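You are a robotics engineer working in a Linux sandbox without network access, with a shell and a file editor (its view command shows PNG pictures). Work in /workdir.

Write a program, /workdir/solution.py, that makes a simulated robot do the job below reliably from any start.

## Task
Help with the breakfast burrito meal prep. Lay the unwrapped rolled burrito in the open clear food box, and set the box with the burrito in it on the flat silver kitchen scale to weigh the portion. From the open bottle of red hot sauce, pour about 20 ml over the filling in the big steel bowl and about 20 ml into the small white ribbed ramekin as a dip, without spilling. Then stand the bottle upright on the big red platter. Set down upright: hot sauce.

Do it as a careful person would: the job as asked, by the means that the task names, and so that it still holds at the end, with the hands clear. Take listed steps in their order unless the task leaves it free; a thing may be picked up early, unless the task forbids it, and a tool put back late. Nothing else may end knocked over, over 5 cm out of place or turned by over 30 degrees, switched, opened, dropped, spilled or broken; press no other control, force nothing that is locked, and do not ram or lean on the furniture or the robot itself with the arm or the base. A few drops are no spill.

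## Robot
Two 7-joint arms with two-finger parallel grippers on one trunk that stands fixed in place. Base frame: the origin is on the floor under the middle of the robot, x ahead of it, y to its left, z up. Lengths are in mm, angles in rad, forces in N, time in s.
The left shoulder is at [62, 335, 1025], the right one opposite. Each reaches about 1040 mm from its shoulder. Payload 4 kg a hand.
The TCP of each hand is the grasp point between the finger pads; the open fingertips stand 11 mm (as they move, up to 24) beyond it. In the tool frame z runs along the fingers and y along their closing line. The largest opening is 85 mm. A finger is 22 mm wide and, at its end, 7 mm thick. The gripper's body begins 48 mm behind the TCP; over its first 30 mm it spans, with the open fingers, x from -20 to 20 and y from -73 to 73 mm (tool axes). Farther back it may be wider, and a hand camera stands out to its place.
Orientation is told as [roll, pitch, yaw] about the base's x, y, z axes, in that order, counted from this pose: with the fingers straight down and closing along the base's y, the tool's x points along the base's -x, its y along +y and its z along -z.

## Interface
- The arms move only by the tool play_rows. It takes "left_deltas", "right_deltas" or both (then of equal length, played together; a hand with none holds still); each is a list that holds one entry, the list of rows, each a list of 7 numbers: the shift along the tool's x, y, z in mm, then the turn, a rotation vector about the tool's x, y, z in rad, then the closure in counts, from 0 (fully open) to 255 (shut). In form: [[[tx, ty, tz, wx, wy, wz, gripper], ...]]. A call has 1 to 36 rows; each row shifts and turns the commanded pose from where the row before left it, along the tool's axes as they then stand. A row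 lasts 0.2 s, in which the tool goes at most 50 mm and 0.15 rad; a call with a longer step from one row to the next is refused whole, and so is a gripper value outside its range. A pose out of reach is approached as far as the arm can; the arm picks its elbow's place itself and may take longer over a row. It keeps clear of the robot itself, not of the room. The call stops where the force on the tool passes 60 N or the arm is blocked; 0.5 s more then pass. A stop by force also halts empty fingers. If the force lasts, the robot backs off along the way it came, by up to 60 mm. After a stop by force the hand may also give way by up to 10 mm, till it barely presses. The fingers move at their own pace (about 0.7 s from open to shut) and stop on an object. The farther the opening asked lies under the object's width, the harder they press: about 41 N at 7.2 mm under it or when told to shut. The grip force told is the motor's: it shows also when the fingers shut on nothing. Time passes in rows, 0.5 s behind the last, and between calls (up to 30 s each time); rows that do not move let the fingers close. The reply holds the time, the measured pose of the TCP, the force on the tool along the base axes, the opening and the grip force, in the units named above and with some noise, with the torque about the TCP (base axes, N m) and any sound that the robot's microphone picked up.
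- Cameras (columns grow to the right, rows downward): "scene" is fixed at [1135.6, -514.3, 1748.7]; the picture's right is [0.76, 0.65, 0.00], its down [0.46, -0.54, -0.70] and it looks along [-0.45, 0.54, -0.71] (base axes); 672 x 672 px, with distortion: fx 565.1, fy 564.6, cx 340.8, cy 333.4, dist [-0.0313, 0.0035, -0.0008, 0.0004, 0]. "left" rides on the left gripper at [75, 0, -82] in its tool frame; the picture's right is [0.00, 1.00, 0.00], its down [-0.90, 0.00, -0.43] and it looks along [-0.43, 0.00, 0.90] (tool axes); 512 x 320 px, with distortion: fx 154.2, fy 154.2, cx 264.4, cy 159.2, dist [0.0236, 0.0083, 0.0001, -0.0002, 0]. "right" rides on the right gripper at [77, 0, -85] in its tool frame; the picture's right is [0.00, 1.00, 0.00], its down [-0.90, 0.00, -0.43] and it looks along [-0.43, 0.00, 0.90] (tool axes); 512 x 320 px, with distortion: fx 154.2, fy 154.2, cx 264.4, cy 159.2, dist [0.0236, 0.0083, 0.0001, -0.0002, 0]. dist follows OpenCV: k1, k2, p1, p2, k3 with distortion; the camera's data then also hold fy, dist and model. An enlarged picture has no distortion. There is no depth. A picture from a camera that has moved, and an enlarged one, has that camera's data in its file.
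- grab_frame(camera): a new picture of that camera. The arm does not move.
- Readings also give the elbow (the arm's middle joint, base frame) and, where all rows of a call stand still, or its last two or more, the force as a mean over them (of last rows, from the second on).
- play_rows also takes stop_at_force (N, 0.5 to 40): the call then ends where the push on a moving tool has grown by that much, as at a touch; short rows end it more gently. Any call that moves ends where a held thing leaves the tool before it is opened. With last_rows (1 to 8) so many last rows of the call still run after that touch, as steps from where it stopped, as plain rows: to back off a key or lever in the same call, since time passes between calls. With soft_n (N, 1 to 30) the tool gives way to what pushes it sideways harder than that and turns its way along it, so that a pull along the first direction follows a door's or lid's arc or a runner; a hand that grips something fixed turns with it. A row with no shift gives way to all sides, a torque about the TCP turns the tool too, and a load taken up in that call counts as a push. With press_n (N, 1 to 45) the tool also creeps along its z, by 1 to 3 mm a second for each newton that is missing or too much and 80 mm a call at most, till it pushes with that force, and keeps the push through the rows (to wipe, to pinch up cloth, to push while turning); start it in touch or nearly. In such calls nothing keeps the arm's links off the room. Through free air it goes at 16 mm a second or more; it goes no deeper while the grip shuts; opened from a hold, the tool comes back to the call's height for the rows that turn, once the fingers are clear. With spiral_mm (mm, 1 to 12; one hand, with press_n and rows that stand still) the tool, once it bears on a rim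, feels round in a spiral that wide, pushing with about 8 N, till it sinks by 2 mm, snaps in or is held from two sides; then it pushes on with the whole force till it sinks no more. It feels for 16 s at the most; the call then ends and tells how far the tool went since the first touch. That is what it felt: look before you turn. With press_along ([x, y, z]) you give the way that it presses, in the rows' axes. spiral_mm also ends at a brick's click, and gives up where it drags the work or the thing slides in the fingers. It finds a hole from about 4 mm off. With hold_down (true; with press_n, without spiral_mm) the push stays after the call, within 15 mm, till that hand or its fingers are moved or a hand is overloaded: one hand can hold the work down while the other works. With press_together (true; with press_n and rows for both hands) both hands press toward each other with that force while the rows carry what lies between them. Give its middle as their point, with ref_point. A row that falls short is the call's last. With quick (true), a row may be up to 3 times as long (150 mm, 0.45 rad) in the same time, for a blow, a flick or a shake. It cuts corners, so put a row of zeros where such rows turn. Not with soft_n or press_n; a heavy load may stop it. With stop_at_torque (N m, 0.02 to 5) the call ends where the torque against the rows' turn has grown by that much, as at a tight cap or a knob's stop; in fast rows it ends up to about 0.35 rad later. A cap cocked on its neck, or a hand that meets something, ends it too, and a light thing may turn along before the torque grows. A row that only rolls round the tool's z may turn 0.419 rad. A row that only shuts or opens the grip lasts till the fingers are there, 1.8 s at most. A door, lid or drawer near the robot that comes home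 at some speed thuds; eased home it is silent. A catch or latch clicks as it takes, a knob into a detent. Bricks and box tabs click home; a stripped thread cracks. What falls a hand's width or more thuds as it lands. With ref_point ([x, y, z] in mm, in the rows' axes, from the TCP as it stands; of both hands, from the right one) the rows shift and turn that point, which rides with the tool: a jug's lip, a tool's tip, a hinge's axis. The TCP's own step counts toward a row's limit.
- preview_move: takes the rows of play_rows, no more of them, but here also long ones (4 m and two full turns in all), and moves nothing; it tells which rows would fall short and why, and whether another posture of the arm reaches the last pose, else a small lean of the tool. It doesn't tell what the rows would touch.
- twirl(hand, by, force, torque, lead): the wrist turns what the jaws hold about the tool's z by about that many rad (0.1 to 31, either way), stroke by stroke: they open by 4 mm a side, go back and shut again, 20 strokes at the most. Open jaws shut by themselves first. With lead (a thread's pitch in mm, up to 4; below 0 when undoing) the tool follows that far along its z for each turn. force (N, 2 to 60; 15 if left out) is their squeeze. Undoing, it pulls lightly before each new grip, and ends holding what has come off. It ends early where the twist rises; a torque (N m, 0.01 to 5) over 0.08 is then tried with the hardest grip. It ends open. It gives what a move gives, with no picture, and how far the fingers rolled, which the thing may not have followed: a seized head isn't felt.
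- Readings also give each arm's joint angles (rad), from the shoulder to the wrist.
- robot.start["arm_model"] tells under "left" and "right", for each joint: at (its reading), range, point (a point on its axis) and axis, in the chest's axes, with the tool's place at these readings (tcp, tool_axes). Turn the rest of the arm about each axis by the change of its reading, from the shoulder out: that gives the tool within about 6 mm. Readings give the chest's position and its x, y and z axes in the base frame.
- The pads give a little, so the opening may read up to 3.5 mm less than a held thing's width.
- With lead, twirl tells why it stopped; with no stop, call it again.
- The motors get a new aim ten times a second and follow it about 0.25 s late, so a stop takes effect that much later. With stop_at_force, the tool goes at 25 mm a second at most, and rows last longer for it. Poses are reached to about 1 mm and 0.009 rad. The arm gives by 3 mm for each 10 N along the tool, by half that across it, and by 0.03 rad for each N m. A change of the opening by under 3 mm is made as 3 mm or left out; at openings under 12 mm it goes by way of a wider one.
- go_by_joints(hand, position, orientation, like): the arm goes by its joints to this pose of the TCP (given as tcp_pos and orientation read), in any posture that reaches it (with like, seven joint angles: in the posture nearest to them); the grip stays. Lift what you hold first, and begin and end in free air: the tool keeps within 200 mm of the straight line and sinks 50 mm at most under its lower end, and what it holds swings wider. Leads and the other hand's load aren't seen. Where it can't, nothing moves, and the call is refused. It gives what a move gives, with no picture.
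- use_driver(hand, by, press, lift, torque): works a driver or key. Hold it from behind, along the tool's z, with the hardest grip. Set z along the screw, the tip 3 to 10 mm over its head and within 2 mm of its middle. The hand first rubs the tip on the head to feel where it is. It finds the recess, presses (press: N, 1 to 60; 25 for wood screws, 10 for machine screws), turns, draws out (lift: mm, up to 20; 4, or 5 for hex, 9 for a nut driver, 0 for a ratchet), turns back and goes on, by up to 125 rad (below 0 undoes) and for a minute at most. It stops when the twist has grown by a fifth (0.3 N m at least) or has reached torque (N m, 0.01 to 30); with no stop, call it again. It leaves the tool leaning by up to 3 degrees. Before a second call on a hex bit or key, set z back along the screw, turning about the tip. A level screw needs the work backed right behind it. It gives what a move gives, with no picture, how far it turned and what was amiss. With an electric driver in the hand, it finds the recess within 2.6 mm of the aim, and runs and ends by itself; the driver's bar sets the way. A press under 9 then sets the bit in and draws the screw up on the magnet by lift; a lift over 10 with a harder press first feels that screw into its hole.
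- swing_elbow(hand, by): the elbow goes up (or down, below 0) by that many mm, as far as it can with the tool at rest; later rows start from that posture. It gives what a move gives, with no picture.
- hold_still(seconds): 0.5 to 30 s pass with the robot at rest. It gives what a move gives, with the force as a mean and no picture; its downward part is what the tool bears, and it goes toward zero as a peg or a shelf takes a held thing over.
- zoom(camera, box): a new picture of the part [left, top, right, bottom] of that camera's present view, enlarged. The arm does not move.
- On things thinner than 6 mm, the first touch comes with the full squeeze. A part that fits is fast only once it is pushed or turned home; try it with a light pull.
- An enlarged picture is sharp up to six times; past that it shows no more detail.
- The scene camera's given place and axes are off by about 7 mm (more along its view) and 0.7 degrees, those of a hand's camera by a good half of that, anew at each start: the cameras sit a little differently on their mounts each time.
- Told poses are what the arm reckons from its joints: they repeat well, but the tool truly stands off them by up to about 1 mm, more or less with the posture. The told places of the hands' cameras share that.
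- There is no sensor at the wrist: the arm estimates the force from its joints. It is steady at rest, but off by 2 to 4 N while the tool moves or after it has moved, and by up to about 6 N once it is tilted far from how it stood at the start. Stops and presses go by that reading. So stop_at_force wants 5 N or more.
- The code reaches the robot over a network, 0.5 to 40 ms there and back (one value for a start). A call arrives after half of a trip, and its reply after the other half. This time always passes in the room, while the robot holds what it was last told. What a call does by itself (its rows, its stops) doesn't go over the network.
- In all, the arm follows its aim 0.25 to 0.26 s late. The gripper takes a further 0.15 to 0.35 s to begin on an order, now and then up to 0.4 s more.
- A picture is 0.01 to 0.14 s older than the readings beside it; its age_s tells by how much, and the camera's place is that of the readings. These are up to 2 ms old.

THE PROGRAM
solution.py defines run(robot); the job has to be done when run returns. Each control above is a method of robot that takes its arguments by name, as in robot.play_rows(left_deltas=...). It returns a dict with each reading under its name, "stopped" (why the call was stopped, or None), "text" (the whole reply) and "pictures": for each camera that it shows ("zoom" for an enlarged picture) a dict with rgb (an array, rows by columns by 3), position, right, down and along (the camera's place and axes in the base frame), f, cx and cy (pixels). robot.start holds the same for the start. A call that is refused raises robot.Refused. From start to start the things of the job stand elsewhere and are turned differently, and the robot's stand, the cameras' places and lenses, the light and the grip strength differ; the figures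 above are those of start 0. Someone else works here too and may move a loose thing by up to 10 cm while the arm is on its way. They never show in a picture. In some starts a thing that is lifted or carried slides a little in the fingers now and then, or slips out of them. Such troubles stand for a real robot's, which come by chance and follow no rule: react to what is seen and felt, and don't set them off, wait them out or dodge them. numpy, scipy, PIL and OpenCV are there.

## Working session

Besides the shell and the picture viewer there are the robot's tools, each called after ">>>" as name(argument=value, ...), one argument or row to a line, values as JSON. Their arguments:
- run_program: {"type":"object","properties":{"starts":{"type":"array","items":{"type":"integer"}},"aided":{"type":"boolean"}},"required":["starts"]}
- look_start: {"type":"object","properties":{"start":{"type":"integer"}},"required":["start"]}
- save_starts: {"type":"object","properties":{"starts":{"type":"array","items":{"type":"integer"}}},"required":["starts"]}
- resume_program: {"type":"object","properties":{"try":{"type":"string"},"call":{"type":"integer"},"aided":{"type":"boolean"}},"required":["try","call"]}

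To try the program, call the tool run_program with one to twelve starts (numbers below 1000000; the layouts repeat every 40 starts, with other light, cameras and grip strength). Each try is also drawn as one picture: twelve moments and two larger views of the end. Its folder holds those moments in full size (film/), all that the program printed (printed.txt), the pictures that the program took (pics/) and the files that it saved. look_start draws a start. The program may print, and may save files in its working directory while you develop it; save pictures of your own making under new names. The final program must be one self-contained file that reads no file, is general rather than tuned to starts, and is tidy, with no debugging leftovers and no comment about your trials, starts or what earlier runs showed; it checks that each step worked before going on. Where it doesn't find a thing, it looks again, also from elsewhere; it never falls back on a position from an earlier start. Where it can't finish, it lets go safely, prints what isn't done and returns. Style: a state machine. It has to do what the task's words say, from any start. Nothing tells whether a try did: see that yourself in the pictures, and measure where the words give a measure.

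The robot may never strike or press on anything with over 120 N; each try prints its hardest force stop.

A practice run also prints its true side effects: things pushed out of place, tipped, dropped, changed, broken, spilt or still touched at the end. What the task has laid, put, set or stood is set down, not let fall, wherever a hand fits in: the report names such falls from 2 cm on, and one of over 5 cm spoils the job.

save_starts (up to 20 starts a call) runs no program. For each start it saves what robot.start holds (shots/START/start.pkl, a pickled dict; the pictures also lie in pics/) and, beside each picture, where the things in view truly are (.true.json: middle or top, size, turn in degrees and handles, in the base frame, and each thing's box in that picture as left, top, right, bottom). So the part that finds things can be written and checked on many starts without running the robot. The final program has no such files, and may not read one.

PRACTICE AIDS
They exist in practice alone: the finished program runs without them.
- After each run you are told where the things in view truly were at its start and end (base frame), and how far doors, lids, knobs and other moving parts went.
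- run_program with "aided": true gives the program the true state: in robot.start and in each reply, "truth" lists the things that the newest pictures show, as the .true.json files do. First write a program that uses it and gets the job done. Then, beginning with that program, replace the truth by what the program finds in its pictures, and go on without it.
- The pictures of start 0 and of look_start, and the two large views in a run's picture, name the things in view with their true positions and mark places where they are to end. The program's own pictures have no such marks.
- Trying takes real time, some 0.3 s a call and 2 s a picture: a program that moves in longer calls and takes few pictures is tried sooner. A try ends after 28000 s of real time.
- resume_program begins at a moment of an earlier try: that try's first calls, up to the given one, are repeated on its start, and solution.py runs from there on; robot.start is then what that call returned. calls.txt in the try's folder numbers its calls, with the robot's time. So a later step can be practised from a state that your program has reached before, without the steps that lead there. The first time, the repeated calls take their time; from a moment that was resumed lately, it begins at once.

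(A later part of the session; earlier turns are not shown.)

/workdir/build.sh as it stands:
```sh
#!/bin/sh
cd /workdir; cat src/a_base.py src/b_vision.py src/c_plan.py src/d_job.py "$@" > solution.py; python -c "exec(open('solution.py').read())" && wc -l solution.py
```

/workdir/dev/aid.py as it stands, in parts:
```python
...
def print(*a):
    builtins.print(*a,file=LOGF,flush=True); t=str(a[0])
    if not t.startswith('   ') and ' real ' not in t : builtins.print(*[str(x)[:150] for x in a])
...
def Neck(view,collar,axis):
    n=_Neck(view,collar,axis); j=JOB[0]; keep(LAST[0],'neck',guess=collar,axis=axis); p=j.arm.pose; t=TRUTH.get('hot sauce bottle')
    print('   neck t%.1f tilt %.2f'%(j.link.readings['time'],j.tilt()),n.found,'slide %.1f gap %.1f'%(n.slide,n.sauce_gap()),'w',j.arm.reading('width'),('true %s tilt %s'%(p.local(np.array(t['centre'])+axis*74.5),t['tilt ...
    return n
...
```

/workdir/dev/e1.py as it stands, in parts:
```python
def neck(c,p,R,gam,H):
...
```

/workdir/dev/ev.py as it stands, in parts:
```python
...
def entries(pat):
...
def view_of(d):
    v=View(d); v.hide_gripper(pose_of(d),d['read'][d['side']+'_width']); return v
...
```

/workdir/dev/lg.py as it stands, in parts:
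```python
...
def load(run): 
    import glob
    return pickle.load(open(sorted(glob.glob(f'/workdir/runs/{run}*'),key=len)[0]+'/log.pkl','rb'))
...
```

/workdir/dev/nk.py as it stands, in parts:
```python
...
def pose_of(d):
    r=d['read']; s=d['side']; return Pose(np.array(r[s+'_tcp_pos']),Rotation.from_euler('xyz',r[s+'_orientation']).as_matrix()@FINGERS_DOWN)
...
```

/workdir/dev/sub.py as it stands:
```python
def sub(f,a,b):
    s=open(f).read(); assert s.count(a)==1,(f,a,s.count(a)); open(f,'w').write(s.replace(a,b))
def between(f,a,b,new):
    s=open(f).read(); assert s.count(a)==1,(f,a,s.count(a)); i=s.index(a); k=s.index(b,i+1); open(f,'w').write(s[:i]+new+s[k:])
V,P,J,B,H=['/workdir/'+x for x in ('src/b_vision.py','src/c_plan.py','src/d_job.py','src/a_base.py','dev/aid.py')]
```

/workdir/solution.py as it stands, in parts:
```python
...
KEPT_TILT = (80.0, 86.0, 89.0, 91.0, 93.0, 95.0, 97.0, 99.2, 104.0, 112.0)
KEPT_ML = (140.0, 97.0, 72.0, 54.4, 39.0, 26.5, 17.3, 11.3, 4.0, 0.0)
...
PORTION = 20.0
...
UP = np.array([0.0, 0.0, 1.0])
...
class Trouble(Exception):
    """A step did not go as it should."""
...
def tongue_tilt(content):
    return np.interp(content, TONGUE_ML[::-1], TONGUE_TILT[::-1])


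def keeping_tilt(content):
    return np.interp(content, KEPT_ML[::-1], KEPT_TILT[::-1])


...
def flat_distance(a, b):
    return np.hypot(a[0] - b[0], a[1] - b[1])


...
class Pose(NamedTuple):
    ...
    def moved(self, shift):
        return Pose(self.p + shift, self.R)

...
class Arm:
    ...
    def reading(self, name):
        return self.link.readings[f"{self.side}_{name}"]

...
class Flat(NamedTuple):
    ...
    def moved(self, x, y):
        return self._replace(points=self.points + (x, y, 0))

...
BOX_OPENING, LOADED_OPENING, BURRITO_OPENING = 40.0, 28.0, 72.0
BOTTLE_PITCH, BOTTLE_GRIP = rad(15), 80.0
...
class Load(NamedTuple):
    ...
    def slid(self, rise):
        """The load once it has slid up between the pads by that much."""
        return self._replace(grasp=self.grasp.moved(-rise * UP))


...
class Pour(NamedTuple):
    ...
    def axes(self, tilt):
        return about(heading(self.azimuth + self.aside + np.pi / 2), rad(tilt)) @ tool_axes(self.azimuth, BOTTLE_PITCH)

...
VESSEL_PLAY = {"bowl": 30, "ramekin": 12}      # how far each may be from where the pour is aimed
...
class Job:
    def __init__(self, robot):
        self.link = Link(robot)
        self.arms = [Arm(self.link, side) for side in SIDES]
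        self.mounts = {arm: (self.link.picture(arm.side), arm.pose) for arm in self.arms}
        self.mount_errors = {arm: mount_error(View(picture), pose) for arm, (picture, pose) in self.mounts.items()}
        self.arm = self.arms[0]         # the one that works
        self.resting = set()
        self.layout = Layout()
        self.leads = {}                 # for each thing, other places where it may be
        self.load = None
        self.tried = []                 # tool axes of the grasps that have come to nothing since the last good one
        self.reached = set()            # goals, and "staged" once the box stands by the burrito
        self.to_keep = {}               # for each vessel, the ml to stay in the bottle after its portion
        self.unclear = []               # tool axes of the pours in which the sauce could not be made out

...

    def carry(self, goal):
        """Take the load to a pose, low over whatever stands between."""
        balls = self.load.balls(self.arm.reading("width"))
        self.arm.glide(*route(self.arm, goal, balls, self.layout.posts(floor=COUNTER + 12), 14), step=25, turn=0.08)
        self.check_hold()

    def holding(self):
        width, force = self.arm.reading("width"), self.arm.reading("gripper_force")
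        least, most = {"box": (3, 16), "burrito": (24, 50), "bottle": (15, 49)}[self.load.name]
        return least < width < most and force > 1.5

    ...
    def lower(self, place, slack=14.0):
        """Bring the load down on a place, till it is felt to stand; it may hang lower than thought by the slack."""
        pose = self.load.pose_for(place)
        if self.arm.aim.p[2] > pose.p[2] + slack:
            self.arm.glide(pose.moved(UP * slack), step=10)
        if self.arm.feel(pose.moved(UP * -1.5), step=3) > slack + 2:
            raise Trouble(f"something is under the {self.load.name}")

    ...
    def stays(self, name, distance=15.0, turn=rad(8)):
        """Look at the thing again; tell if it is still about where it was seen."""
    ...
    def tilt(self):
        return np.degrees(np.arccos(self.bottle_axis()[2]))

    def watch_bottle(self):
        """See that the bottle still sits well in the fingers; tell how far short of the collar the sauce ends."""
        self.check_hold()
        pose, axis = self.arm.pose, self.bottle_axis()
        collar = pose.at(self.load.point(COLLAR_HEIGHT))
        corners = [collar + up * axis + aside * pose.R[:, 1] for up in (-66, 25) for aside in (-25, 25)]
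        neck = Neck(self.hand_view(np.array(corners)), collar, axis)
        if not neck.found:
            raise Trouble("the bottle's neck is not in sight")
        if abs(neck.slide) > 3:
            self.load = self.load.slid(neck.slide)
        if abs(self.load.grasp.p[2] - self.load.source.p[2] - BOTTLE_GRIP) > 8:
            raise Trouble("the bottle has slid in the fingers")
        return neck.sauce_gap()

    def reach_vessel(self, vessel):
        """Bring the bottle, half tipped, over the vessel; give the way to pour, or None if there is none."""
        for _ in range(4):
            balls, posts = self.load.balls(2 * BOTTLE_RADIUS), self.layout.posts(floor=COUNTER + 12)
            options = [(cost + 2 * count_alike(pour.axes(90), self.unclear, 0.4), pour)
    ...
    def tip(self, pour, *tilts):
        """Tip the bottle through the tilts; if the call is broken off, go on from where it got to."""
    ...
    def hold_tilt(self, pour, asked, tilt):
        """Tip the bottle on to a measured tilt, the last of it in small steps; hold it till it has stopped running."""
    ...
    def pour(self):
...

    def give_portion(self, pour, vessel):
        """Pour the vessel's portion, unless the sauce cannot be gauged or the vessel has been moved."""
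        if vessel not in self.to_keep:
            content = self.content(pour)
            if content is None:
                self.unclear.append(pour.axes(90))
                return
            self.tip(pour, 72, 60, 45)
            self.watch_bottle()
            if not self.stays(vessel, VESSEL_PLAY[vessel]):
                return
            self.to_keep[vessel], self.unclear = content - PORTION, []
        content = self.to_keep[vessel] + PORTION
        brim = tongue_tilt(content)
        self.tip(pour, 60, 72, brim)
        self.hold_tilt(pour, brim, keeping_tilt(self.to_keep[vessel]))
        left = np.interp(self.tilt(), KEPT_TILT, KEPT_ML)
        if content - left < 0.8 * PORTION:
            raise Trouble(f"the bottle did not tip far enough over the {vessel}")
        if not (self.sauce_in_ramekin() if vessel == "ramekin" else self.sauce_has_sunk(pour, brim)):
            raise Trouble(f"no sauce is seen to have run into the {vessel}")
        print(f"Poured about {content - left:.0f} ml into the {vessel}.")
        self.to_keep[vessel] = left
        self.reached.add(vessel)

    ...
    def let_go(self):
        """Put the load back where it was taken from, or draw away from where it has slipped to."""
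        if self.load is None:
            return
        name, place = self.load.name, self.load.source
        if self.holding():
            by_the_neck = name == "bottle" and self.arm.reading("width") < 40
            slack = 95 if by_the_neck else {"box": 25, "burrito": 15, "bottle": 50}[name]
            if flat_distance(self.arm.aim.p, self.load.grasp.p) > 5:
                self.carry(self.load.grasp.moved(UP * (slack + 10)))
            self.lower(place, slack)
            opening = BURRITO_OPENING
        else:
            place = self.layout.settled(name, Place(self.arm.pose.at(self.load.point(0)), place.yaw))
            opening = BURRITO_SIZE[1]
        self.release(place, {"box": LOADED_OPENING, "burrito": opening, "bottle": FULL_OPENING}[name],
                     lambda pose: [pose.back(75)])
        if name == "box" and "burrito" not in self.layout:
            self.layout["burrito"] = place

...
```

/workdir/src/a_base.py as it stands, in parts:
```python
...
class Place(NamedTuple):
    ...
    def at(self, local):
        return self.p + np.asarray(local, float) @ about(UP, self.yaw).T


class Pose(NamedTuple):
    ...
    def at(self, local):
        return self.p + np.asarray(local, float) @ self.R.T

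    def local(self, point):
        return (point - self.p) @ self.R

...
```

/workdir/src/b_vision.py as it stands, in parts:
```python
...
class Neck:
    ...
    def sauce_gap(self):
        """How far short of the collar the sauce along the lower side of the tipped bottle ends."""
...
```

```bash
cd /workdir/dev; cat nk.py | head -20; cat > seat.py <<'E'
from ev import *
np.set_printoptions(precision=1,suppress=True,linewidth=200)
def true_collar(d,axis):
    t=d['truth'].get('hot sauce bottle')
    return None if not t else pose_of(d).local(np.array(t['centre'])+axis*74.5)
prev=None; run=None; N=[]
for d in entries(sys.argv[1]):
    if d['run']!=run: run=d['run']; hist=[]
    if d['tag']=='neck':
        P=pose_of(d); v=view_of(d); n=Neck(v,d['guess'],d['axis']); tilt=np.degrees(np.arccos(d['axis'][2]))
        a=P.R.T@d['axis']
        hist.append(dict(t=d['read']['time'],tilt=tilt,seat=P.local(n.collar)@a,g=P.local(d['guess']),a=a,true=true_collar(d,d['axis']),w=d['read'][d['side']+'_width'],kind='n',gap=n.sauce_gap()))
    if d['tag']=='held':
        P=pose_of(d); h=hist[-1]; axis=P.R@h['a']; n=Neck(view_of(d),P.at(h['g']),axis)
        seat=P.local(n.collar)@h['a']; tc=true_collar(d,axis)
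        g=[x for x in hist if x['tilt']>70 and d['read']['time']-x['t']<45]
        if not g: print(run,'no gauge'); continue
        g=g[-1]
        print(run,'gauge %.1f 45: %+.1f held %+.1f %s'%(g['seat'],h['seat']-g['seat'],seat-g['seat'],n.found),'true',None if tc is None else (h['true']-g['true'],tc-g['true']),'w',g['w'],d['read'][d['side']+'_width'])
E
python seat.py 023,025,027,028,033,034
```

```text
import sys; sys.path.insert(0,'/workdir/dev')
from lg import *
exec(''.join(open('/workdir/src/'+f).read() for f in ('a_base.py','b_vision.py','c_plan.py','d_job.py')))
np.set_printoptions(precision=1,suppress=True,linewidth=200)
def pose_of(d):
    r=d['read']; s=d['side']; return Pose(np.array(r[s+'_tcp_pos']),Rotation.from_euler('xyz',r[s+'_orientation']).as_matrix()@FINGERS_DOWN)
if __name__=='__main__':
    L=[d for d in load(sys.argv[1]) if d['tag']=='neck']; ims=[]; zs=[]
    for d in L:
        P=pose_of(d); v=View(d); c=find_collar(v,d['guess'],d['axis']); zs.append(np.nan if c is None else P.local(c)[2])
        red,_=red_beside(v,d['guess'],d['axis'],np.arange(15,-15,-.25),np.arange(-22,22,.25))
        a=np.cross(d['guess']-v.position,d['axis']); a/=np.linalg.norm(a)
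        rgb,_=v.sample(d['guess']+np.arange(15,-15,-.25)[:,None,None]*d['axis']+np.arange(-22,22,.25)[:,None]*a)
        ims.append(np.vstack([rgb,np.dstack([red*255]*3)]))
    print(np.array(zs)); sel=eval('np.s_['+sys.argv[2]+']'); save(mont(ims[sel],8,None,['%.1f'%z for z in zs[sel]]),'m')
023_start23 gauge 85.5 45: +0.0 held -0.2 True true (array([ 0.7,  0.3, -0.1]), array([ 0.3, -0.1, -0.1])) w 44.5 44.5
023_start23 gauge 85.2 45: +0.8 held -0.2 True true (array([-0.2,  0.8, -0.7]), array([ 0.1,  0.5, -0.7])) w 44.5 44.5
023_start30 gauge 85.5 45: +0.0 held -0.2 True true (array([-0.4,  0.5,  0.3]), array([-0.5,  0.1,  0.2])) w 44.8 44.8
023_start30 gauge 85.5 45: +0.5 held -0.2 True true (array([-0.2,  0.4, -0.3]), array([-0.5, -0.7, -0.2])) w 44.8 44.8
023_start31 gauge 85.7 45: +0.0 held -0.2 True true (array([-0.2, -0.3, -0.4]), array([-0.3, -0.4,  0.1])) w 45.2 45.2
023_start31 gauge 85.5 45: +0.2 held -1.0 True true (array([-0.7, -0.3, -0. ]), array([-0.2, -0. , -0.8])) w 45.2 44.8
023_start32 gauge 83.7 45: +0.3 held +0.0 True true (array([ 0.7, -0.7, -0.1]), array([ 0.4, -0.2,  0.5])) w 43.9 43.9
023_start32 gauge 83.7 45: +0.5 held -0.5 True true (array([-0.5, -0.2, -0.1]), array([-0.4, -0.4,  0.2])) w 43.9 43.9
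023_start33 gauge 87.5 45: +0.3 held -0.5 True true (array([0.6, 1.1, 0.1]), array([-0.3,  0.6, -0.2])) w 43.9 43.9
023_start33 gauge 85.0 45: +1.2 held +0.2 True true (array([ 0.3, -0.3,  0.6]), array([ 0.5, -0.2, -0.3])) w 43.9 43.9
023_start34 gauge 84.2 45: +0.8 held +0.0 True true (array([ 0.3,  0.1, -0.6]), array([-0.3,  0.6, -0.4])) w 45.1 45.1
023_start34 gauge 84.2 45: +0.5 held -0.3 True true (array([-0.4,  0.2, -0.6]), array([-0.3,  0.1, -0.1])) w 44.9 44.9
023_start35 gauge 84.7 45: -0.2 held +0.2 True true (array([-0.8, -0.8,  0.3]), array([-0.4, -0. ,  0.7])) w 45.3 45.3
023_start35 gauge 84.5 45: +0.2 held -0.3 True true (array([-0. ,  0.3, -0.6]), array([ 0. , -0.6, -0.1])) w 45.3 45.3
023_start36 gauge 85.2 45: +0.3 held -0.2 True true (array([-0.4, -0.2, -0.1]), array([ 0.4, -0. , -0. ])) w 45.2 45.2
023_start36 gauge 85.2 45: +0.5 held -0.0 True true (array([-0.2,  0.6,  0.1]), array([-0.4,  0.1,  0.5])) w 45.2 45.2
023_start37 gauge 83.7 45: +0.5 held +0.0 True true (array([-0.1, -0.2,  0.2]), array([-0.1, -0.4,  0.7])) w 44.0 44.0
023_start37 gauge 84.2 45: +0.7 held -0.3 True true (array([-0.2,  1.2, -0.2]), array([-0.8,  0.3, -0.1])) w 44.0 44.0
023_start38 gauge 84.5 45: -5.3 held -6.3 True true (array([-4.1,  0.1,  0.6]), array([-3.1, -0. ,  0.4])) w 44.0 44.0
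023_start38 gauge 79.0 45: +0.2 held -7.8 True true (array([-0.2,  0.1,  0. ]), array([-2.4, -0.2,  2.2])) w 44.0 44.0
023_start39 gauge 84.2 45: +1.0 held +0.0 True true (array([1.1, 0.1, 1.1]), array([0.7, 0.1, 0.5])) w 45.1 45.1
023_start39 gauge 82.0 45: -1.2 held -2.5 True true (array([ 1.4, -1.3,  0.7]), array([ 0.8, -0.3,  1.5])) w 44.0 44.0
025_start10 gauge 85.0 45: +0.2 held -0.5 True true (array([ 0.5, -0.2, -0.3]), array([-0.2, -0.6,  0.1])) w 44.0 44.0
025_start10 gauge 85.0 45: +0.5 held -0.2 True true (array([ 0.2,  0.1, -0.3]), array([ 0.9, -0.7,  0.2])) w 44.0 44.0
025_start11 gauge 86.0 45: +0.3 held -0.2 True true (array([-0.4, -0.9,  0.4]), array([0.4, 0.2, 0.2])) w 45.2 45.2
025_start11 gauge 85.7 45: +0.5 held -0.0 True true (array([ 0.2, -1. , -0.5]), array([ 0.8,  0.2, -1. ])) w 45.2 45.2
025_start12 gauge 84.0 45: +0.7 held +0.2 True true (array([-0.1,  0.8,  0.2]), array([-0.8,  0.5, -0.1])) w 44.9 44.9
025_start12 gauge 84.2 45: +0.7 held -0.0 True true (array([ 0.4,  0.4, -0.4]), array([0.5, 0.1, 0.8])) w 44.5 44.5
025_start13 gauge 85.0 45: +0.3 held -0.2 True true (array([ 0.4,  0.8, -0.1]), array([-0.7, -0.2, -0.9])) w 45.3 45.3
025_start13 gauge 84.2 45: +0.5 held +0.3 True true (array([0.6, 1.2, 0.1]), array([ 0.3,  0.6, -0.5])) w 45.3 45.3
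025_start16 gauge 82.0 45: +0.2 held -0.0 True true (array([-0.2, -0.9, -1. ]), array([ 0.4,  0.1, -0.6])) w 44.1 44.1
025_start16 gauge 81.7 45: +0.5 held -0.0 True true (array([-0.4, -0.9,  0.2]), array([ 0.1, -0.1,  0.1])) w 44.1 44.1
025_start17 gauge 86.0 45: +0.0 held -0.5 True true (array([-1.8,  0. ,  0.1]), array([-0.2,  0.1,  0.7])) w 45.5 45.5
025_start17 gauge 85.7 45: +0.7 held -0.0 True true (array([-1. ,  0. ,  1.1]), array([-0.6, -0.4,  0. ])) w 45.1 45.1
025_start18 gauge 85.2 45: +0.5 held +0.0 True true (array([-0. ,  0.9, -0.1]), array([-0.6,  0.4, -0.1])) w 45.2 45.2
025_start18 gauge 84.7 45: +0.5 held -0.2 True true (array([0.1, 0.3, 0.3]), array([-0.3, -0.3,  0.6])) w 44.6 44.6
025_start19 gauge 84.0 45: +0.5 held -0.2 True true (array([ 0. , -0.3,  0.8]), array([-0.6, -0.5,  0.6])) w 44.5 44.5
025_start19 gauge 84.2 45: +0.3 held -0.5 True true (array([0.3, 0.2, 0.3]), array([0.3, 0.4, 0.4])) w 44.5 44.5
025_start2 gauge 82.5 45: +0.3 held +0.0 True true (array([-0.5,  0.9, -0.2]), array([-0.3,  0.8, -0.4])) w 44.8 44.8
025_start2 gauge 80.7 45: +1.0 held +0.0 True true (array([ 0.5, -0.7,  0.3]), array([-0.2, -0.7,  0.6])) w 44.5 44.5
025_start6 gauge 81.8 45: +1.0 held -0.2 True true (array([1. , 0.1, 0.6]), array([0.2, 0.5, 0.7])) w 44.0 44.0
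025_start6 gauge 83.7 45: +1.0 held -0.5 True true (array([0.4, 1.5, 0.5]), array([-0.3,  0.6,  1. ])) w 45.2 45.2
025_start8 gauge 84.7 45: +0.5 held -0.2 True true (array([-0.1,  0.5,  0.7]), array([-0.4,  0.6,  1.2])) w 44.0 44.0
025_start8 gauge 84.7 45: +0.2 held -0.0 True true (array([-0.4,  0.2, -0.3]), array([-0.6, -0. ,  0.5])) w 44.0 44.0
025_start9 gauge 85.0 45: +0.5 held +0.3 True true (array([-0. ,  0.5,  0.5]), array([-0.3,  0.6,  1. ])) w 43.9 43.9
025_start9 gauge 85.2 45: +0.7 held +0.3 True true (array([-0. ,  0. , -0.1]), array([-0.3, -0.3, -0.6])) w 43.9 43.9
027_start2000 gauge 85.0 45: +0.3 held +0.0 True true (array([-0.2, -0.2,  0. ]), array([-0.6, -0.7,  0.4])) w 44.0 44.0
027_start2000 gauge 83.5 45: +0.5 held -0.7 True true (array([ 0.1, -1.2,  1.2]), array([-0.1, -0.9,  0.9])) w 44.0 44.0
027_start2002 gauge 84.2 45: +0.8 held -0.2 True true (array([-0.6, -0.5, -0.7]), array([-0.1, -0.4, -1.2])) w 44.9 44.9
027_start2002 gauge 83.7 45: +1.2 held -0.2 True true (array([0.1, 0.6, 0.2]), array([-0.2, -0.1, -0.2])) w 43.9 43.9
027_start2006 gauge 85.2 45: -0.3 held +0.5 True true (array([-1.3, -0. ,  0.9]), array([-0.2, -0.5,  0.9])) w 45.2 45.2
027_start2006 gauge 84.0 45: +0.8 held +0.3 True true (array([ 0.5, -0.1,  0.3]), array([0.5, 0.1, 0.2])) w 45.2 45.2
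027_start2009 gauge 84.0 45: +0.5 held +0.0 True true (array([ 0.3, -0.3, -0.6]), array([ 0.2, -0.4, -1. ])) w 44.3 44.3
027_start2009 gauge 80.5 45: +0.5 held +0.0 True true (array([-1.3, -0.2,  0.6]), array([ 0.2, -0.1,  0.4])) w 44.0 44.0
027_start2013 gauge 84.5 45: +0.8 held -0.2 True true (array([ 0.4, -0.9, -0.1]), array([-0.6,  0.4,  0.5])) w 45.3 45.3
027_start2013 gauge 83.5 45: +0.8 held -0.3 True true (array([ 0.4, -0.9,  0.8]), array([-0.7,  0.5,  0.1])) w 45.3 45.3
027_start2017 gauge 84.7 45: +0.5 held +0.3 True true (array([ 0.3, -0. , -0. ]), array([ 0.3,  0.3, -0.4])) w 45.2 45.2
027_start2017 gauge 84.5 45: +1.0 held +0.3 True true (array([ 0. , -0.3,  0.6]), array([-0.4,  0.3,  0.6])) w 45.2 45.2
027_start2025 gauge 85.0 45: -0.3 held -0.5 True true (array([-1.5, -1. ,  6.1]), array([-2.1, -0.6,  6.6])) w 44.0 44.0
027_start2025 gauge 84.2 45: +0.8 held +0.0 True true (array([-0. ,  0.9, -0.5]), array([0.5, 0.8, 0.3])) w 44.0 44.0
028_start2022 gauge 86.0 45: +0.8 held -0.2 True true (array([-0.1, -0.3, -0.5]), array([ 0.3, -0.8, -0. ])) w 44.4 44.4
028_start2022 gauge 85.2 45: +0.2 held -0.0 True true (array([ 0.5, -0.2,  0.1]), array([ 0.7, -0.3,  0.2])) w 44.0 44.0
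028_start2041 gauge 86.0 45: -0.3 held -0.5 True true (array([-0.1, -0.1,  0.1]), array([ 0.2,  0.9, -0.1])) w 44.4 44.4
028_start2041 gauge 85.5 45: +0.7 held -0.5 True true (array([-0.6, -0.3, -0.4]), array([-0. , -0. ,  0.2])) w 44.4 44.4
028_start2047 gauge 85.2 45: +0.5 held -0.0 True true (array([ 1.2, -0.1,  0.3]), array([0.4, 0.1, 0.1])) w 45.1 45.1
028_start2047 gauge 85.7 45: +0.3 held -0.7 True true (array([-0.2,  0.1,  0.9]), array([-0.7, -1.1,  0.4])) w 45.1 45.1
028_start2049 gauge 85.0 45: +0.2 held -0.0 True true (array([-0.9,  0.2,  0.3]), array([-0.7,  0.7,  0.5])) w 43.9 43.9
028_start2049 gauge 85.0 45: +0.0 held -0.2 True true (array([-0.2,  0.5,  1. ]), array([-0.1, -0.3,  1.1])) w 43.9 43.9
028_start2053 gauge 83.5 45: +0.3 held -1.0 True true (array([ 0.5, -0. , -0.7]), array([-0.6, -0.4, -0.9])) w 44.8 44.0
028_start2053 gauge 82.7 45: +0.5 held +0.0 True true (array([ 0.1, -0.4, -0.8]), array([-0. , -0.5, -0.5])) w 44.0 44.0
028_start2057 gauge 84.7 45: +0.8 held -0.5 True true (array([-0.5, -0.6, -0.6]), array([-0.6, -0.3, -0.5])) w 44.8 44.8
028_start2057 gauge 84.7 45: +0.5 held -0.5 True true (array([ 0.2,  0.3, -0.4]), array([ 0.2,  0.4, -0.1])) w 44.8 44.0
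028_start2065 gauge 83.7 45: +0.7 held -0.0 True true (array([ 0.3,  1. , -0.5]), array([-0.1,  0.1, -0.5])) w 45.1 44.9
028_start2065 gauge 83.7 45: +0.8 held +0.3 True true (array([-0.1, -2.4,  0.9]), array([-0.9, -0.5,  0.4])) w 44.4 44.4
028_start2080 gauge 86.0 45: +0.0 held -0.5 True true (array([-0.8,  0.6, -0.5]), array([-0.1, -0.6, -0.6])) w 44.0 44.0
028_start2080 gauge 83.7 45: +1.5 held +0.0 True true (array([-0.7,  0. , -0.3]), array([0.2, 0.1, 0.2])) w 44.0 44.0
033_start11 gauge 85.2 45: +0.2 held -0.0 True true (array([-1.1, -1. ,  0.9]), array([ 1.2, -0.6,  0.6])) w 45.5 45.5
033_start11 gauge 85.7 45: +0.8 held -0.5 True true (array([ 0.3, -0.1,  0.2]), array([ 0.3,  0.6, -0.1])) w 45.5 45.5
033_start20 gauge 83.2 45: +0.7 held -0.0 True true (array([1. , 0.3, 0.1]), array([0.2, 0.5, 0.7])) w 45.2 44.8
033_start20 gauge 81.7 45: +0.2 held -0.5 True true (array([ 0.5,  0.2, -0.6]), array([-0. ,  0.3,  0.2])) w 44.1 44.1
033_start28 gauge 84.2 45: +0.7 held +0.2 True true (array([-0.3,  0.5, -1. ]), array([-0.7,  0.7,  0.3])) w 44.0 44.0
033_start28 gauge 83.7 45: +0.7 held +0.3 True true (array([ 0.3, -0.9, -0.1]), array([ 0.4, -0.6, -0.6])) w 44.0 44.0
033_start3 gauge 81.5 45: +0.5 held +0.0 True true (array([0.3, 0.5, 0.9]), array([0.4, 0.5, 0.9])) w 44.0 44.0
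033_start3 gauge 83.5 45: +1.0 held +0.2 True true (array([ 0.6,  0.2, -0.4]), array([ 0.7, -0.1,  0.1])) w 44.0 44.0
033_start36 gauge 84.2 45: +0.3 held -0.2 True true (array([-0.1,  0.3,  0.1]), array([ 0.2, -0.4, -0.3])) w 45.2 45.2
033_start36 gauge 84.2 45: +0.0 held -0.2 True true (array([ 0.4,  0.3, -0.3]), array([0.2, 0.6, 0.2])) w 44.8 44.8
034_start0 gauge 86.2 45: +0.3 held -0.2 True true (array([-0.3, -0.3, -0.1]), array([0.2, 0.3, 0.3])) w 44.2 44.2
034_start0 gauge 86.2 45: +1.0 held +0.2 True true (array([-0.4, -0.4,  0.4]), array([ 0.8, -0. , -0.4])) w 44.2 44.2
034_start11 gauge 86.0 45: +0.5 held -0.7 True true (array([-0.5, -0.6, -0.3]), array([-1.1,  0.8,  0.3])) w 45.2 45.2
034_start11 gauge 85.7 45: +0.5 held -0.0 True true (array([-1.4,  0.3,  0.8]), array([-0.5,  0.3,  0.1])) w 45.2 45.2
034_start13 gauge 86.0 45: +0.3 held -0.2 True true (array([-0.4,  0.4,  0.5]), array([-0.4, -0.3,  0.8])) w 45.3 45.3
034_start13 gauge 83.5 45: +1.2 held +0.3 True true (array([ 1.2,  0.9, -0.1]), array([0.8, 0.3, 0. ])) w 44.3 44.3
034_start16 gauge 78.5 45: +0.5 held -5.0 True true (array([-0.7, -1.2, -0.3]), array([-1.4, -0.5,  1.6])) w 44.1 44.1
034_start16 no gauge
034_start16 gauge 80.0 45: +0.2 held -0.0 True true (array([-1.1, -1. ,  0.3]), array([ 0.1, -0.3, -0.4])) w 44.1 44.1
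034_start18 gauge 85.0 45: +0.0 held -0.5 True true (array([-0.2,  0. , -0.1]), array([-0.1, -1. ,  0.3])) w 44.6 44.6
034_start18 gauge 85.2 45: +0.3 held +0.0 True true (array([-0.3, -0.3, -0.2]), array([-0.2, -0.3, -0.2])) w 44.6 43.9
034_start19 gauge 84.7 45: +0.5 held -0.5 True true (array([ 0.2, -0.2, -0.1]), array([ 0.1, -0.5, -0. ])) w 44.5 44.5
034_start19 gauge 85.2 45: +0.7 held +0.2 True true (array([-0.5, -0.2,  0.1]), array([-0.1, -0.8, -0.3])) w 44.5 44.5
034_start27 gauge 84.7 45: +0.5 held -3.5 True true (array([-0.3, -0.2, -0.4]), array([-1.5,  0.2,  0. ])) w 44.0 44.0
034_start27 gauge 82.0 45: +1.2 held -1.8 True true (array([0.2, 0. , 0.6]), array([ 1. , -0.2, -1. ])) w 44.0 44.0
034_start31 gauge 85.2 45: +0.3 held -0.7 True true (array([-0.7, -0.2,  0.2]), array([-0.2, -0.4,  0.5])) w 45.2 44.4
034_start31 gauge 83.5 45: +0.2 held -0.0 True true (array([ 0. , -0.3,  0.2]), array([0.2, 0.6, 0.1])) w 44.0 44.0
034_start32 gauge 84.0 45: +0.7 held -0.2 True true (array([ 1. , -1.1, -0.4]), array([-0.1, -0.2, -0.2])) w 43.9 43.9
034_start32 gauge 83.5 45: +0.7 held +0.0 True true (array([ 0.6, -1.4,  0.1]), array([ 0. , -0.4, -1. ])) w 43.9 43.9
034_start36 gauge 83.7 45: +0.3 held +0.0 True true (array([-0. ,  0. ,  0.3]), array([-0.3,  0.4,  0.5])) w 44.5 44.5
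034_start36 gauge 83.7 45: +1.0 held +0.3 True true (array([ 0.2, -0.3,  0.2]), array([ 0.4, -0.7,  0.7])) w 44.1 44.1
034_start37 gauge 83.2 45: +1.0 held +0.0 True true (array([ 0.8,  0.1, -0.1]), array([-0.1, -0.2, -0.5])) w 44.5 44.5
034_start37 gauge 81.7 45: +1.0 held +0.0 True true (array([ 1. , -0.7, -0.6]), array([ 0. , -0.5, -1.3])) w 44.0 44.0
034_start6 gauge 85.0 45: +0.8 held -0.5 True true (array([0.5, 0.2, 0.2]), array([ 0.2,  0. , -0.1])) w 45.2 45.2
034_start6 gauge 83.5 45: +0.5 held -0.3 True true (array([ 0.5, -0.1, -0.2]), array([0.3, 0.1, 0.8])) w 45.2 44.4
```

```bash
cd /workdir; tail -42 runs/035_start0/log.txt | cut -c1-280; echo; head -40 runs/035_start0/log.txt | grep -v "lead" | cut -c1-250 | head -24
```

```text
RECOVER t524.3 real 2831 right [0.87, 0.67, -0.01, 1.48, -0.0, -0.32, 0.01]
   stop t526.8 stopped in row 6 (right hand): the force on the tool changed by as much as was asked; the commanded pose now lies on the row's line, as far along as the tool got [] off aim [ 0.1 -0.2 98. ] F [-1.6, 0.0, 1.4] w 21.1
RECOVER: something is under the bottle
reached {'weighed', 'bowl', 'boxed'}
TAKE_BOTTLE t526.8 real 2838 right [0.87, 0.66, -0.01, 1.47, -0.0, -0.3, 0.02]
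   lead platter 2.48/1.55 [-14.  -5.   0.] 0
   joints t536.3 right [ 464.  -285.9 1290.1]
   lead bottle 0.02/0.01 [ 830.  945. -178.] 0
   sight t554.7 bottle True score 0.07 err [ 832.  985. -178.] 0.0
harness found no way to grip the bottle
TAKE_BOTTLE t557.7 real 2929 left [-0.1, 0.77, -0.36, 0.53, 0.33, 1.13, -0.09]
   sight t559.8 bottle False score 0.00 err [ 665.8  986.2 -178. ] 0.0
   sight t562.8 bottle False score 0.01 err [ 685.8  934.2 -178. ] 0.0
   sight t567.2 bottle False score 0.00 err [ 502.8  857.2 -178. ] 0.0
   lead platter 2.48/1.55 [-14.  -5.   0.] 0
   lead bottle 0.02/0.01 [ 830.  945. -177.] 0
   joints t605.9 left [ 289.4  657.7 1230. ]
   joints t609.6 left [ 869.6  334.7 1200. ]
   sight t611.1 bottle True score 0.07 err [ 831.  985. -177.] 0.0
harness found no way to grip the bottle
TAKE_BOTTLE t611.1 real 3069 left [-0.01, 0.94, -0.02, 0.32, 0.02, 1.14, -0.0]
   sight t612.6 bottle True score 0.05 err [ 831.  990. -177.] 0.0
harness found no way to grip the bottle
TAKE_BOTTLE t612.6 real 3076 left [-0.05, 0.96, -0.02, 0.29, 0.01, 1.17, 0.01]
   sight t613.8 bottle True score 0.06 err [ 832. 1005. -177.] 0.0
harness found no way to grip the bottle
   sight t619.5 scale True score 0.89 err [0. 0. 0.] 0.0
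TAKE_BOTTLE t619.5 real 3104 left [-0.09, -0.31, -0.08, 2.06, -0.09, 0.67, 0.1]
   sight t625.8 bottle True score 0.06 err [ 832. 1006. -177.] 0.0
harness found no way to grip the bottle
TAKE_BOTTLE t625.8 real 3114 left [-0.07, 0.96, 0.01, 0.28, -0.02, 1.17, 0.01]
   sight t627.0 bottle True score 0.07 err [ 832. 1006. -177.] 0.0
harness found no way to grip the bottle
TAKE_BOTTLE t627.0 real 3118 left [-0.07, 0.97, 0.01, 0.26, -0.02, 1.19, 0.01]
   sight t628.1 bottle True score 0.07 err [ 833. 1006. -177.] 0.0
harness found no way to grip the bottle
TAKE_BOTTLE t628.1 real 3122 left [-0.07, 0.96, 0.01, 0.26, -0.02, 1.19, 0.01]
   sight t629.3 bottle True score 0.07 err [ 832. 1007. -177.] 0.0
harness found no way to grip the bottle
   sight t632.1 ramekin True score 0.89 err [-4.  0.  0.] 0.0
   stop t647.6 stopped in row 13 (left hand): the force on the tool changed by as much as was asked; the commanded pose now lies on the row's line, as far along as the tool got [] off aim [0.7 0.2 7.5] F [-1.0, -0.1, -2.4] w 8.3
   sight t654.6 scale True score 0.87 err [-1.  0.  0.] 0.0

SURVEY t0.0 real 4 left [0.34, 0.1, -0.25, 1.19, 0.03, 1.86, 2.55]
   joints t11.8 left [ 289.4  657.7 1230. ]
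   joints t19.7 right [ 464.  -285.9 1290.1]
   sight t59.6 scale True score 0.87 err [0. 0. 0.] 0.0
   sight t66.3 bottle True score 0.14 err [-1. -1.  0.] 0.0
TAKE_BOTTLE t66.3 real 496 left [0.37, 0.75, -0.94, 0.96, 0.88, 0.98, -0.43]
   sight t67.3 bottle True score 0.15 err [-1. -1.  0.] 0.0
   joints t81.9 right [ 660.7 -313.6 1200. ]
   sight t83.4 bottle True score 0.15 err [3. 3. 0.] 0.0
   sight t89.3 bottle True score 0.10 err [5. 7. 0.] 0.0
   neck t97.5 tilt 0.11 True slide 2.8 gap 41.0 w 44.5 true [ 81.8  -1.4 -26.2] tilt 0
   stop t98.9 stopped in row 5 (right hand): the held thing left the tool; the commanded pose is now the measured one [] off aim [ 126.  -578.2   54.2] F [0.5, -0.4, 1.0] w 28.5
harness the right arm stopped: stopped in row 5 (right hand): the held thing left the tool; the commanded pose is now the measured one
TAKE_BOTTLE t102.5 real 576 right [-0.43, 0.39, -0.03, 1.92, 1.39, -0.97, -0.85]
   joints t110.3 right [ 593.4 -280.5 1200. ]
   sight t111.7 bottle True score 0.13 err [2.8 4.6 0. ] 0.0
   sight t115.6 bottle True score 0.17 err [1.8 3.6 0. ] 0.0
   sight t121.5 bottle True score 0.10 err [2.8 5.6 0. ] 0.0
   neck t129.7 tilt 0.19 True slide 0.5 gap 40.2 w 45.1 true [ 81.4  -1.  -25.7] tilt 0
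   neck t137.4 tilt 0.14 True slide 0.0 gap 55.8 w 45.1 true [ 80.8  -1.3 -26.2] tilt 0
   sight t151.3 scale True score 0.76 err [-2.  2.  0.] 1.0
TAKE_BOTTLE t151.3 real 717 right [0.44, 0.54, -0.8, 1.25, -2.48, -0.81, 2.72]
   joints t164.1 right [ 751.1   91.8 1200. ]
   sight t165.4 ramekin True score 0.89 err [-1.  1.  0.] 0.0
```

View /workdir/runs/035_start0/film.png

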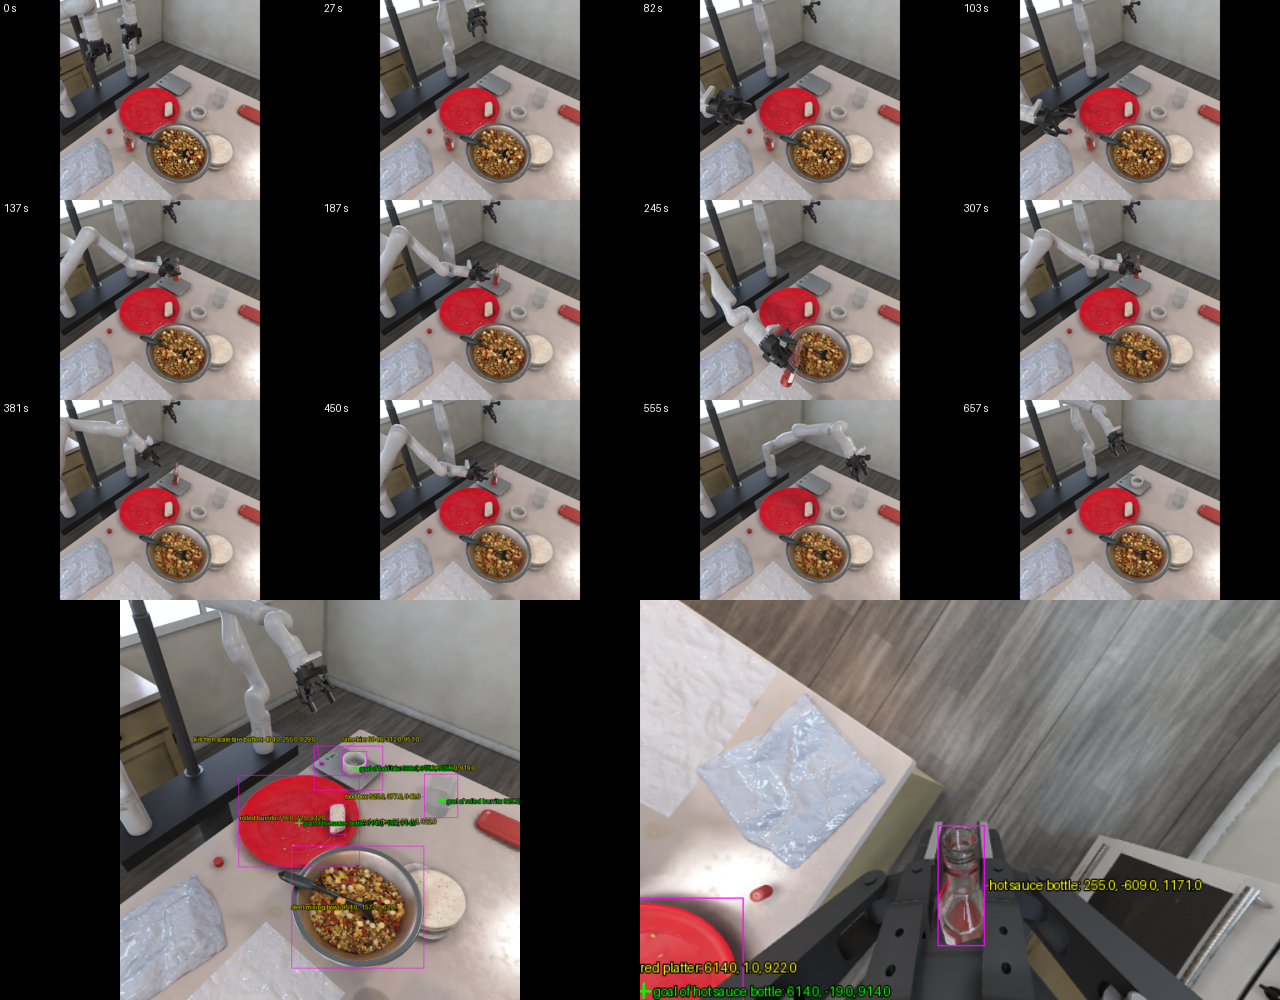

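```bash
cd /workdir; grep -n -B6 -A14 "left the tool" runs/035_start0/log.txt | cut -c1-300 | tail -24; echo; grep -h -A4 "left the tool.*off aim" runs/0[123]*/log.txt | grep -E "off aim" | sed -E 's/stopped in row [0-9]+ //; s/; the commanded.*\] off/ off/' | cut -c1-170 | tail -60
```

```text
35-   joints t179.6 right [ 549.5  255.4 1200. ]
--
131-   sight t491.2 bottle True score 0.12 err [2. 5. 0.] 0.0
132-   joints t496.9 right [ 536.9  249.1 1200. ]
133-   sight t498.2 bottle True score 0.19 err [4. 4. 0.] 0.0
134-   sight t504.2 bottle True score 0.09 err [3. 8. 0.] 0.0
135-   neck t512.9 tilt 0.28 True slide 1.8 gap 56.8 w 44.2 true [ 82.3  -1.2 -27.1] tilt 0
136-POUR t512.9 real 2798 right [0.86, 0.78, -0.02, 1.55, 0.01, -0.5, 0.0]
137:   stop t514.5 stopped in row 5 (right hand): the held thing left the tool; the commanded pose is now the measured one [] off aim [-345.4  213.9   15.2] F [-1.5, 0.1, 0.2] w 21.1
138:POUR: the right arm stopped: stopped in row 5 (right hand): the held thing left the tool; the commanded pose is now the measured one
139-RECOVER t514.5 real 2803 right [0.83, 0.67, -0.04, 1.47, 0.03, -0.31, -0.0]
140-   stop t519.3 stopped in row 6 (right hand): the force on the tool changed by as much as was asked; the commanded pose now lies on the row's line, as far along as the tool got [] off aim [-0.1 -0.2 97.7] F [-0.8, 0.1, 0.9] w 21.1
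141-RECOVER: something is under the bottle
142-RECOVER t519.3 real 2816 right [0.86, 0.67, -0.02, 1.48, 0.0, -0.32, 0.01]
143-   stop t521.8 stopped in row 6 (right hand): the force on the tool changed by as much as was asked; the commanded pose now lies on the row's line, as far along as the tool got [] off aim [-0.1 -0.2 97.6] F [-1.5, -0.5, 1.3] w 21.1
144-RECOVER: something is under the bottle
145-RECOVER t521.8 real 2823 right [0.87, 0.67, -0.02, 1.48, 0.0, -0.33, 0.01]
146-   stop t524.3 stopped in row 6 (right hand): the force on the tool changed by as much as was asked; the commanded pose now lies on the row's line, as far along as the tool got [] off aim [-0.2 -0.3 97.7] F [-1.5, 0.3, 1.4] w 21.1
147-RECOVER: something is under the bottle
148-RECOVER t524.3 real 2831 right [0.87, 0.67, -0.01, 1.48, -0.0, -0.32, 0.01]
149-   stop t526.8 stopped in row 6 (right hand): the force on the tool changed by as much as was asked; the commanded pose now lies on the row's line, as far along as the tool got [] off aim [ 0.1 -0.2 98. ] F [-1.6, 0.0, 1.4] w 21.1
150-RECOVER: something is under the bottle
151-reached {'weighed', 'bowl', 'boxed'}
152-TAKE_BOTTLE t526.8 real 2838 right [0.87, 0.66, -0.01, 1.47, -0.0, -0.3, 0.02]

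   stop t181.2 (right hand): the held thing left the tool off aim [-150.2  246.3  -26.1] F [-0.2, 0.1, -0.2] w 34.7
   stop t133.0 (left hand): the held thing left the tool off aim [-0.4 -0.6  1.3] F [-1.2, -0.8, 2.5] w 39.8
   stop t239.2 (left hand): the held thing left the tool off aim [-333.5  312.4  -28.8] F [1.2, 2.5, -2.8] w 33.6
   stop t481.1 (left hand): the held thing left the tool off aim [ 0.2  0.3 -7.9] F [-0.2, -0.2, 1.9] w 0.0
   stop t502.3 (left hand): the force on the tool changed by as much as was asked off aim [-0.2 -0.   7.9] F [1.5, -2.1, -1.1] w 13.7
   stop t98.9 (right hand): the held thing left the tool off aim [ 126.  -578.2   54.2] F [0.5, -0.4, 1.0] w 28.5
   stop t514.5 (right hand): the held thing left the tool off aim [-345.4  213.9   15.2] F [-1.5, 0.1, 0.2] w 21.1
   stop t519.3 (right hand): the force on the tool changed by as much as was asked off aim [-0.1 -0.2 97.7] F [-0.8, 0.1, 0.9] w 21.1
   stop t91.7 (left hand): the held thing left the tool off aim [-354.6 -397.8    2. ] F [-4.1, 0.3, 3.7] w 26.5
   stop t99.1 (left hand): the force on the tool changed by as much as was asked off aim [-0.1 -0.7 61.4] F [-2.8, 1.7, 3.7] w 26.5
```

```bash
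cd /workdir/dev; python - <<'E'
from sub import *
sub(J,'''        self.load = None
        self.tried = []  ''','''        self.load = None
        self.seat = BOTTLE_GRIP         # the height on the bottle at which the fingers were last seen to hold it
        self.tried = []  ''')
sub(J,'''        if abs(neck.slide) > 3:
            self.load = self.load.slid(neck.slide)
        if abs(self.load.grasp.p[2] - self.load.source.p[2] - BOTTLE_GRIP) > 8:
            raise Trouble("the bottle has slid in the fingers")
        return neck.sauce_gap()
''','''        self.seat = self.load.grasp.p[2] - self.load.source.p[2] - neck.slide
        if abs(neck.slide) > 3:
            self.load = self.load.slid(neck.slide)
        if abs(self.seat - BOTTLE_GRIP) > 9:
            raise Trouble("the bottle has slid in the fingers")
        return neck.sauce_gap()

    def sits_as_at(self, seat):
        """Whether the bottle has not slid since, not even by the little that is enough to change its tilt."""
        self.watch_bottle()
        return abs(self.seat - seat) < 1.6
''')
between(J,'    def give_portion(self, pour, vessel):','        left = np.interp(self.tilt(), KEPT_TILT, KEPT_ML)\n','''    def measure_out(self, pour, vessel):
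        """Settle what is to stay in the bottle, and tip it to the brim; tell if nothing has got in the way of that."""
        content = self.content(pour)
        if content is None:
            self.unclear.append(pour.axes(90))
            return False
        seat = self.seat
        self.tip(pour, 72, 60, 45)
        self.watch_bottle()
        if not self.stays(vessel, VESSEL_PLAY[vessel]):
            return False
        self.tip(pour, 60, 72, tongue_tilt(content))
        if not self.sits_as_at(seat):
            return False
        self.to_keep[vessel], self.unclear = content - PORTION, []
        return True

    def give_portion(self, pour, vessel):
        """Pour down to what is to stay in the bottle, so that a second go only makes up what the first has left out."""
        if vessel in self.to_keep:
            self.tip(pour, 60, 72, tongue_tilt(self.to_keep[vessel] + PORTION))
            self.watch_bottle()
        elif not self.measure_out(pour, vessel):
            return
        content, seat = self.to_keep[vessel] + PORTION, self.seat
        brim = tongue_tilt(content)
        self.hold_tilt(pour, brim, keeping_tilt(self.to_keep[vessel]))
        if not self.sits_as_at(seat):
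            raise Trouble(f"the bottle has slid over the {vessel}, so the portion may be short")
''')
between(J,'''        name, place = self.load.name, self.load.source
        if self.holding():''','''            opening = BURRITO_OPENING
''','''        load = self.load
        name, place = load.name, load.source
        if self.holding():
            by_the_neck = name == "bottle" and self.arm.reading("width") < 40
            slack = 115 if by_the_neck else {"box": 25, "burrito": 15, "bottle": 50}[name]
            if flat_distance(self.arm.aim.p, load.grasp.p) > 5:
                self.carry(load.grasp.moved(UP * (slack + 10)), slack)
            self.lower(place, slack)
''')
sub(J,'''    def carry(self, goal):
        """Take the load to a pose, low over whatever stands between."""
        balls = self.load.balls(self.arm.reading("width"))
''','''    def carry(self, goal, slack=0.0):
        """Take the load to a pose, low over whatever stands between; it may hang lower than thought by the slack."""
        balls = self.load.slid(-slack).balls(self.arm.reading("width"))
''')
sub(J,'''        load = self.load
        name, place = load.name, load.source
''','''        name, place, grasp = self.load.name, self.load.source, self.load.grasp
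''')
sub(J,'''self.arm.aim.p, load.grasp.p) > 5:
                self.carry(load.grasp.moved''','''self.arm.aim.p, grasp.p) > 5:
                self.carry(grasp.moved''')
E
cd ..; ./build.sh; diff v/plain_034.py solution.py; awk 'length>120' solution.py; cat dev/inj.py; grep -h "neck.*tilt 0\.\|neck.*tilt 45\|neck.*tilt 44" runs/0[23][3-9]*/log.txt | awk '{print $7}' | sort -n | awk '{a[NR]=$1} END{for(i=1;i<=20;i++) printf "%s ", a[int(NR*i/20)]; print NR}'
```

```text
1601 solution.py
1023a1024
>         self.seat = BOTTLE_GRIP         # the height on the bottle at which the fingers were last seen to hold it
1085,1087c1086,1088
<     def carry(self, goal):
<         """Take the load to a pose, low over whatever stands between."""
<         balls = self.load.balls(self.arm.reading("width"))
---
>     def carry(self, goal, slack=0.0):
>         """Take the load to a pose, low over whatever stands between; it may hang lower than thought by the slack."""
>         balls = self.load.slid(-slack).balls(self.arm.reading("width"))
1388a1390
>         self.seat = self.load.grasp.p[2] - self.load.source.p[2] - neck.slide
1391c1393
<         if abs(self.load.grasp.p[2] - self.load.source.p[2] - BOTTLE_GRIP) > 8:
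---
>         if abs(self.seat - BOTTLE_GRIP) > 9:
1394a1397,1401
>     def sits_as_at(self, seat):
>         """Whether the bottle has not slid since, not even by the little that is enough to change its tilt."""
>         self.watch_bottle()
>         return abs(self.seat - seat) < 1.6
> 
1494a1502,1518
>     def measure_out(self, pour, vessel):
>         """Settle what is to stay in the bottle, and tip it to the brim; tell if nothing has got in the way of that."""
>         content = self.content(pour)
>         if content is None:
>             self.unclear.append(pour.axes(90))
>             return False
>         seat = self.seat
>         self.tip(pour, 72, 60, 45)
>         self.watch_bottle()
>         if not self.stays(vessel, VESSEL_PLAY[vessel]):
>             return False
>         self.tip(pour, 60, 72, tongue_tilt(content))
>         if not self.sits_as_at(seat):
>             return False
>         self.to_keep[vessel], self.unclear = content - PORTION, []
>         return True
> 
1496,1502c1520,1522
<         """Pour the vessel's portion, unless the sauce cannot be gauged or the vessel has been moved."""
<         if vessel not in self.to_keep:
<             content = self.content(pour)
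<             if content is None:
<                 self.unclear.append(pour.axes(90))
<                 return
<             self.tip(pour, 72, 60, 45)
---
>         """Pour down to what is to stay in the bottle, so that a second go only makes up what the first has left out."""
>         if vessel in self.to_keep:
>             self.tip(pour, 60, 72, tongue_tilt(self.to_keep[vessel] + PORTION))
1504,1507c1524,1526
<             if not self.stays(vessel, VESSEL_PLAY[vessel]):
<                 return
<             self.to_keep[vessel], self.unclear = content - PORTION, []
<         content = self.to_keep[vessel] + PORTION
---
>         elif not self.measure_out(pour, vessel):
>             return
>         content, seat = self.to_keep[vessel] + PORTION, self.seat
1509d1527
<         self.tip(pour, 60, 72, brim)
1510a1529,1530
>         if not self.sits_as_at(seat):
>             raise Trouble(f"the bottle has slid over the {vessel}, so the portion may be short")
1554c1574
<         name, place = self.load.name, self.load.source
---
>         name, place, grasp = self.load.name, self.load.source, self.load.grasp
1557,1559c1577,1579
<             slack = 95 if by_the_neck else {"box": 25, "burrito": 15, "bottle": 50}[name]
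<             if flat_distance(self.arm.aim.p, self.load.grasp.p) > 5:
<                 self.carry(self.load.grasp.moved(UP * (slack + 10)))
---
>             slack = 115 if by_the_neck else {"box": 25, "burrito": 15, "bottle": 50}[name]
>             if flat_distance(self.arm.aim.p, grasp.p) > 5:
>                 self.carry(grasp.moved(UP * (slack + 10)), slack)


# ===== development harness: calls broken off by a wrapper =====
class Breaker:
    def __init__(s,r): s.r=r; s.rng=np.random.default_rng(int(abs(r.start['left_tcp_pos'][0])*10)); s.n=0
    def __getattr__(s,k): return getattr(s.r,k)
    def pouring(s):
        j=JOB[0]; return j is not None and j.load is not None and j.load.name=='bottle' and j.tilt()>80
    def play_rows(s,**a):
        k=[k for k in a if k.endswith('deltas')][0]; rows=a[k][0]
        if len(rows)>3 and s.n<9 and s.rng.random()<(0.5 if s.pouring() else 0.03):
            s.n+=1; m=int(s.rng.integers(1,len(rows))); r=s.r.play_rows(**{**a,k:[rows[:m]]})
            print('BREAK t%.1f after %d of %d'%(r['time'],m,len(rows)),'pouring' if s.pouring() else ''); raise s.r.Refused('broken off (wrapper)')
        return s.r.play_rows(**a)
    def hold_still(s,**a):
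        r=s.r.hold_still(**a)
        if a['seconds']>1 and s.rng.random()<0.15: print('BREAK hold'); raise s.r.Refused('broken off (wrapper)')
        return r
_run=run
def run(robot): _run(Breaker(robot))
-6.5 -2.0 -1.8 -1.5 -1.2 -1.2 -1.0 -0.8 -0.8 -0.5 -0.5 -0.2 -0.2 0.0 0.0 0.2 0.2 0.5 1.0 3.2 842
```

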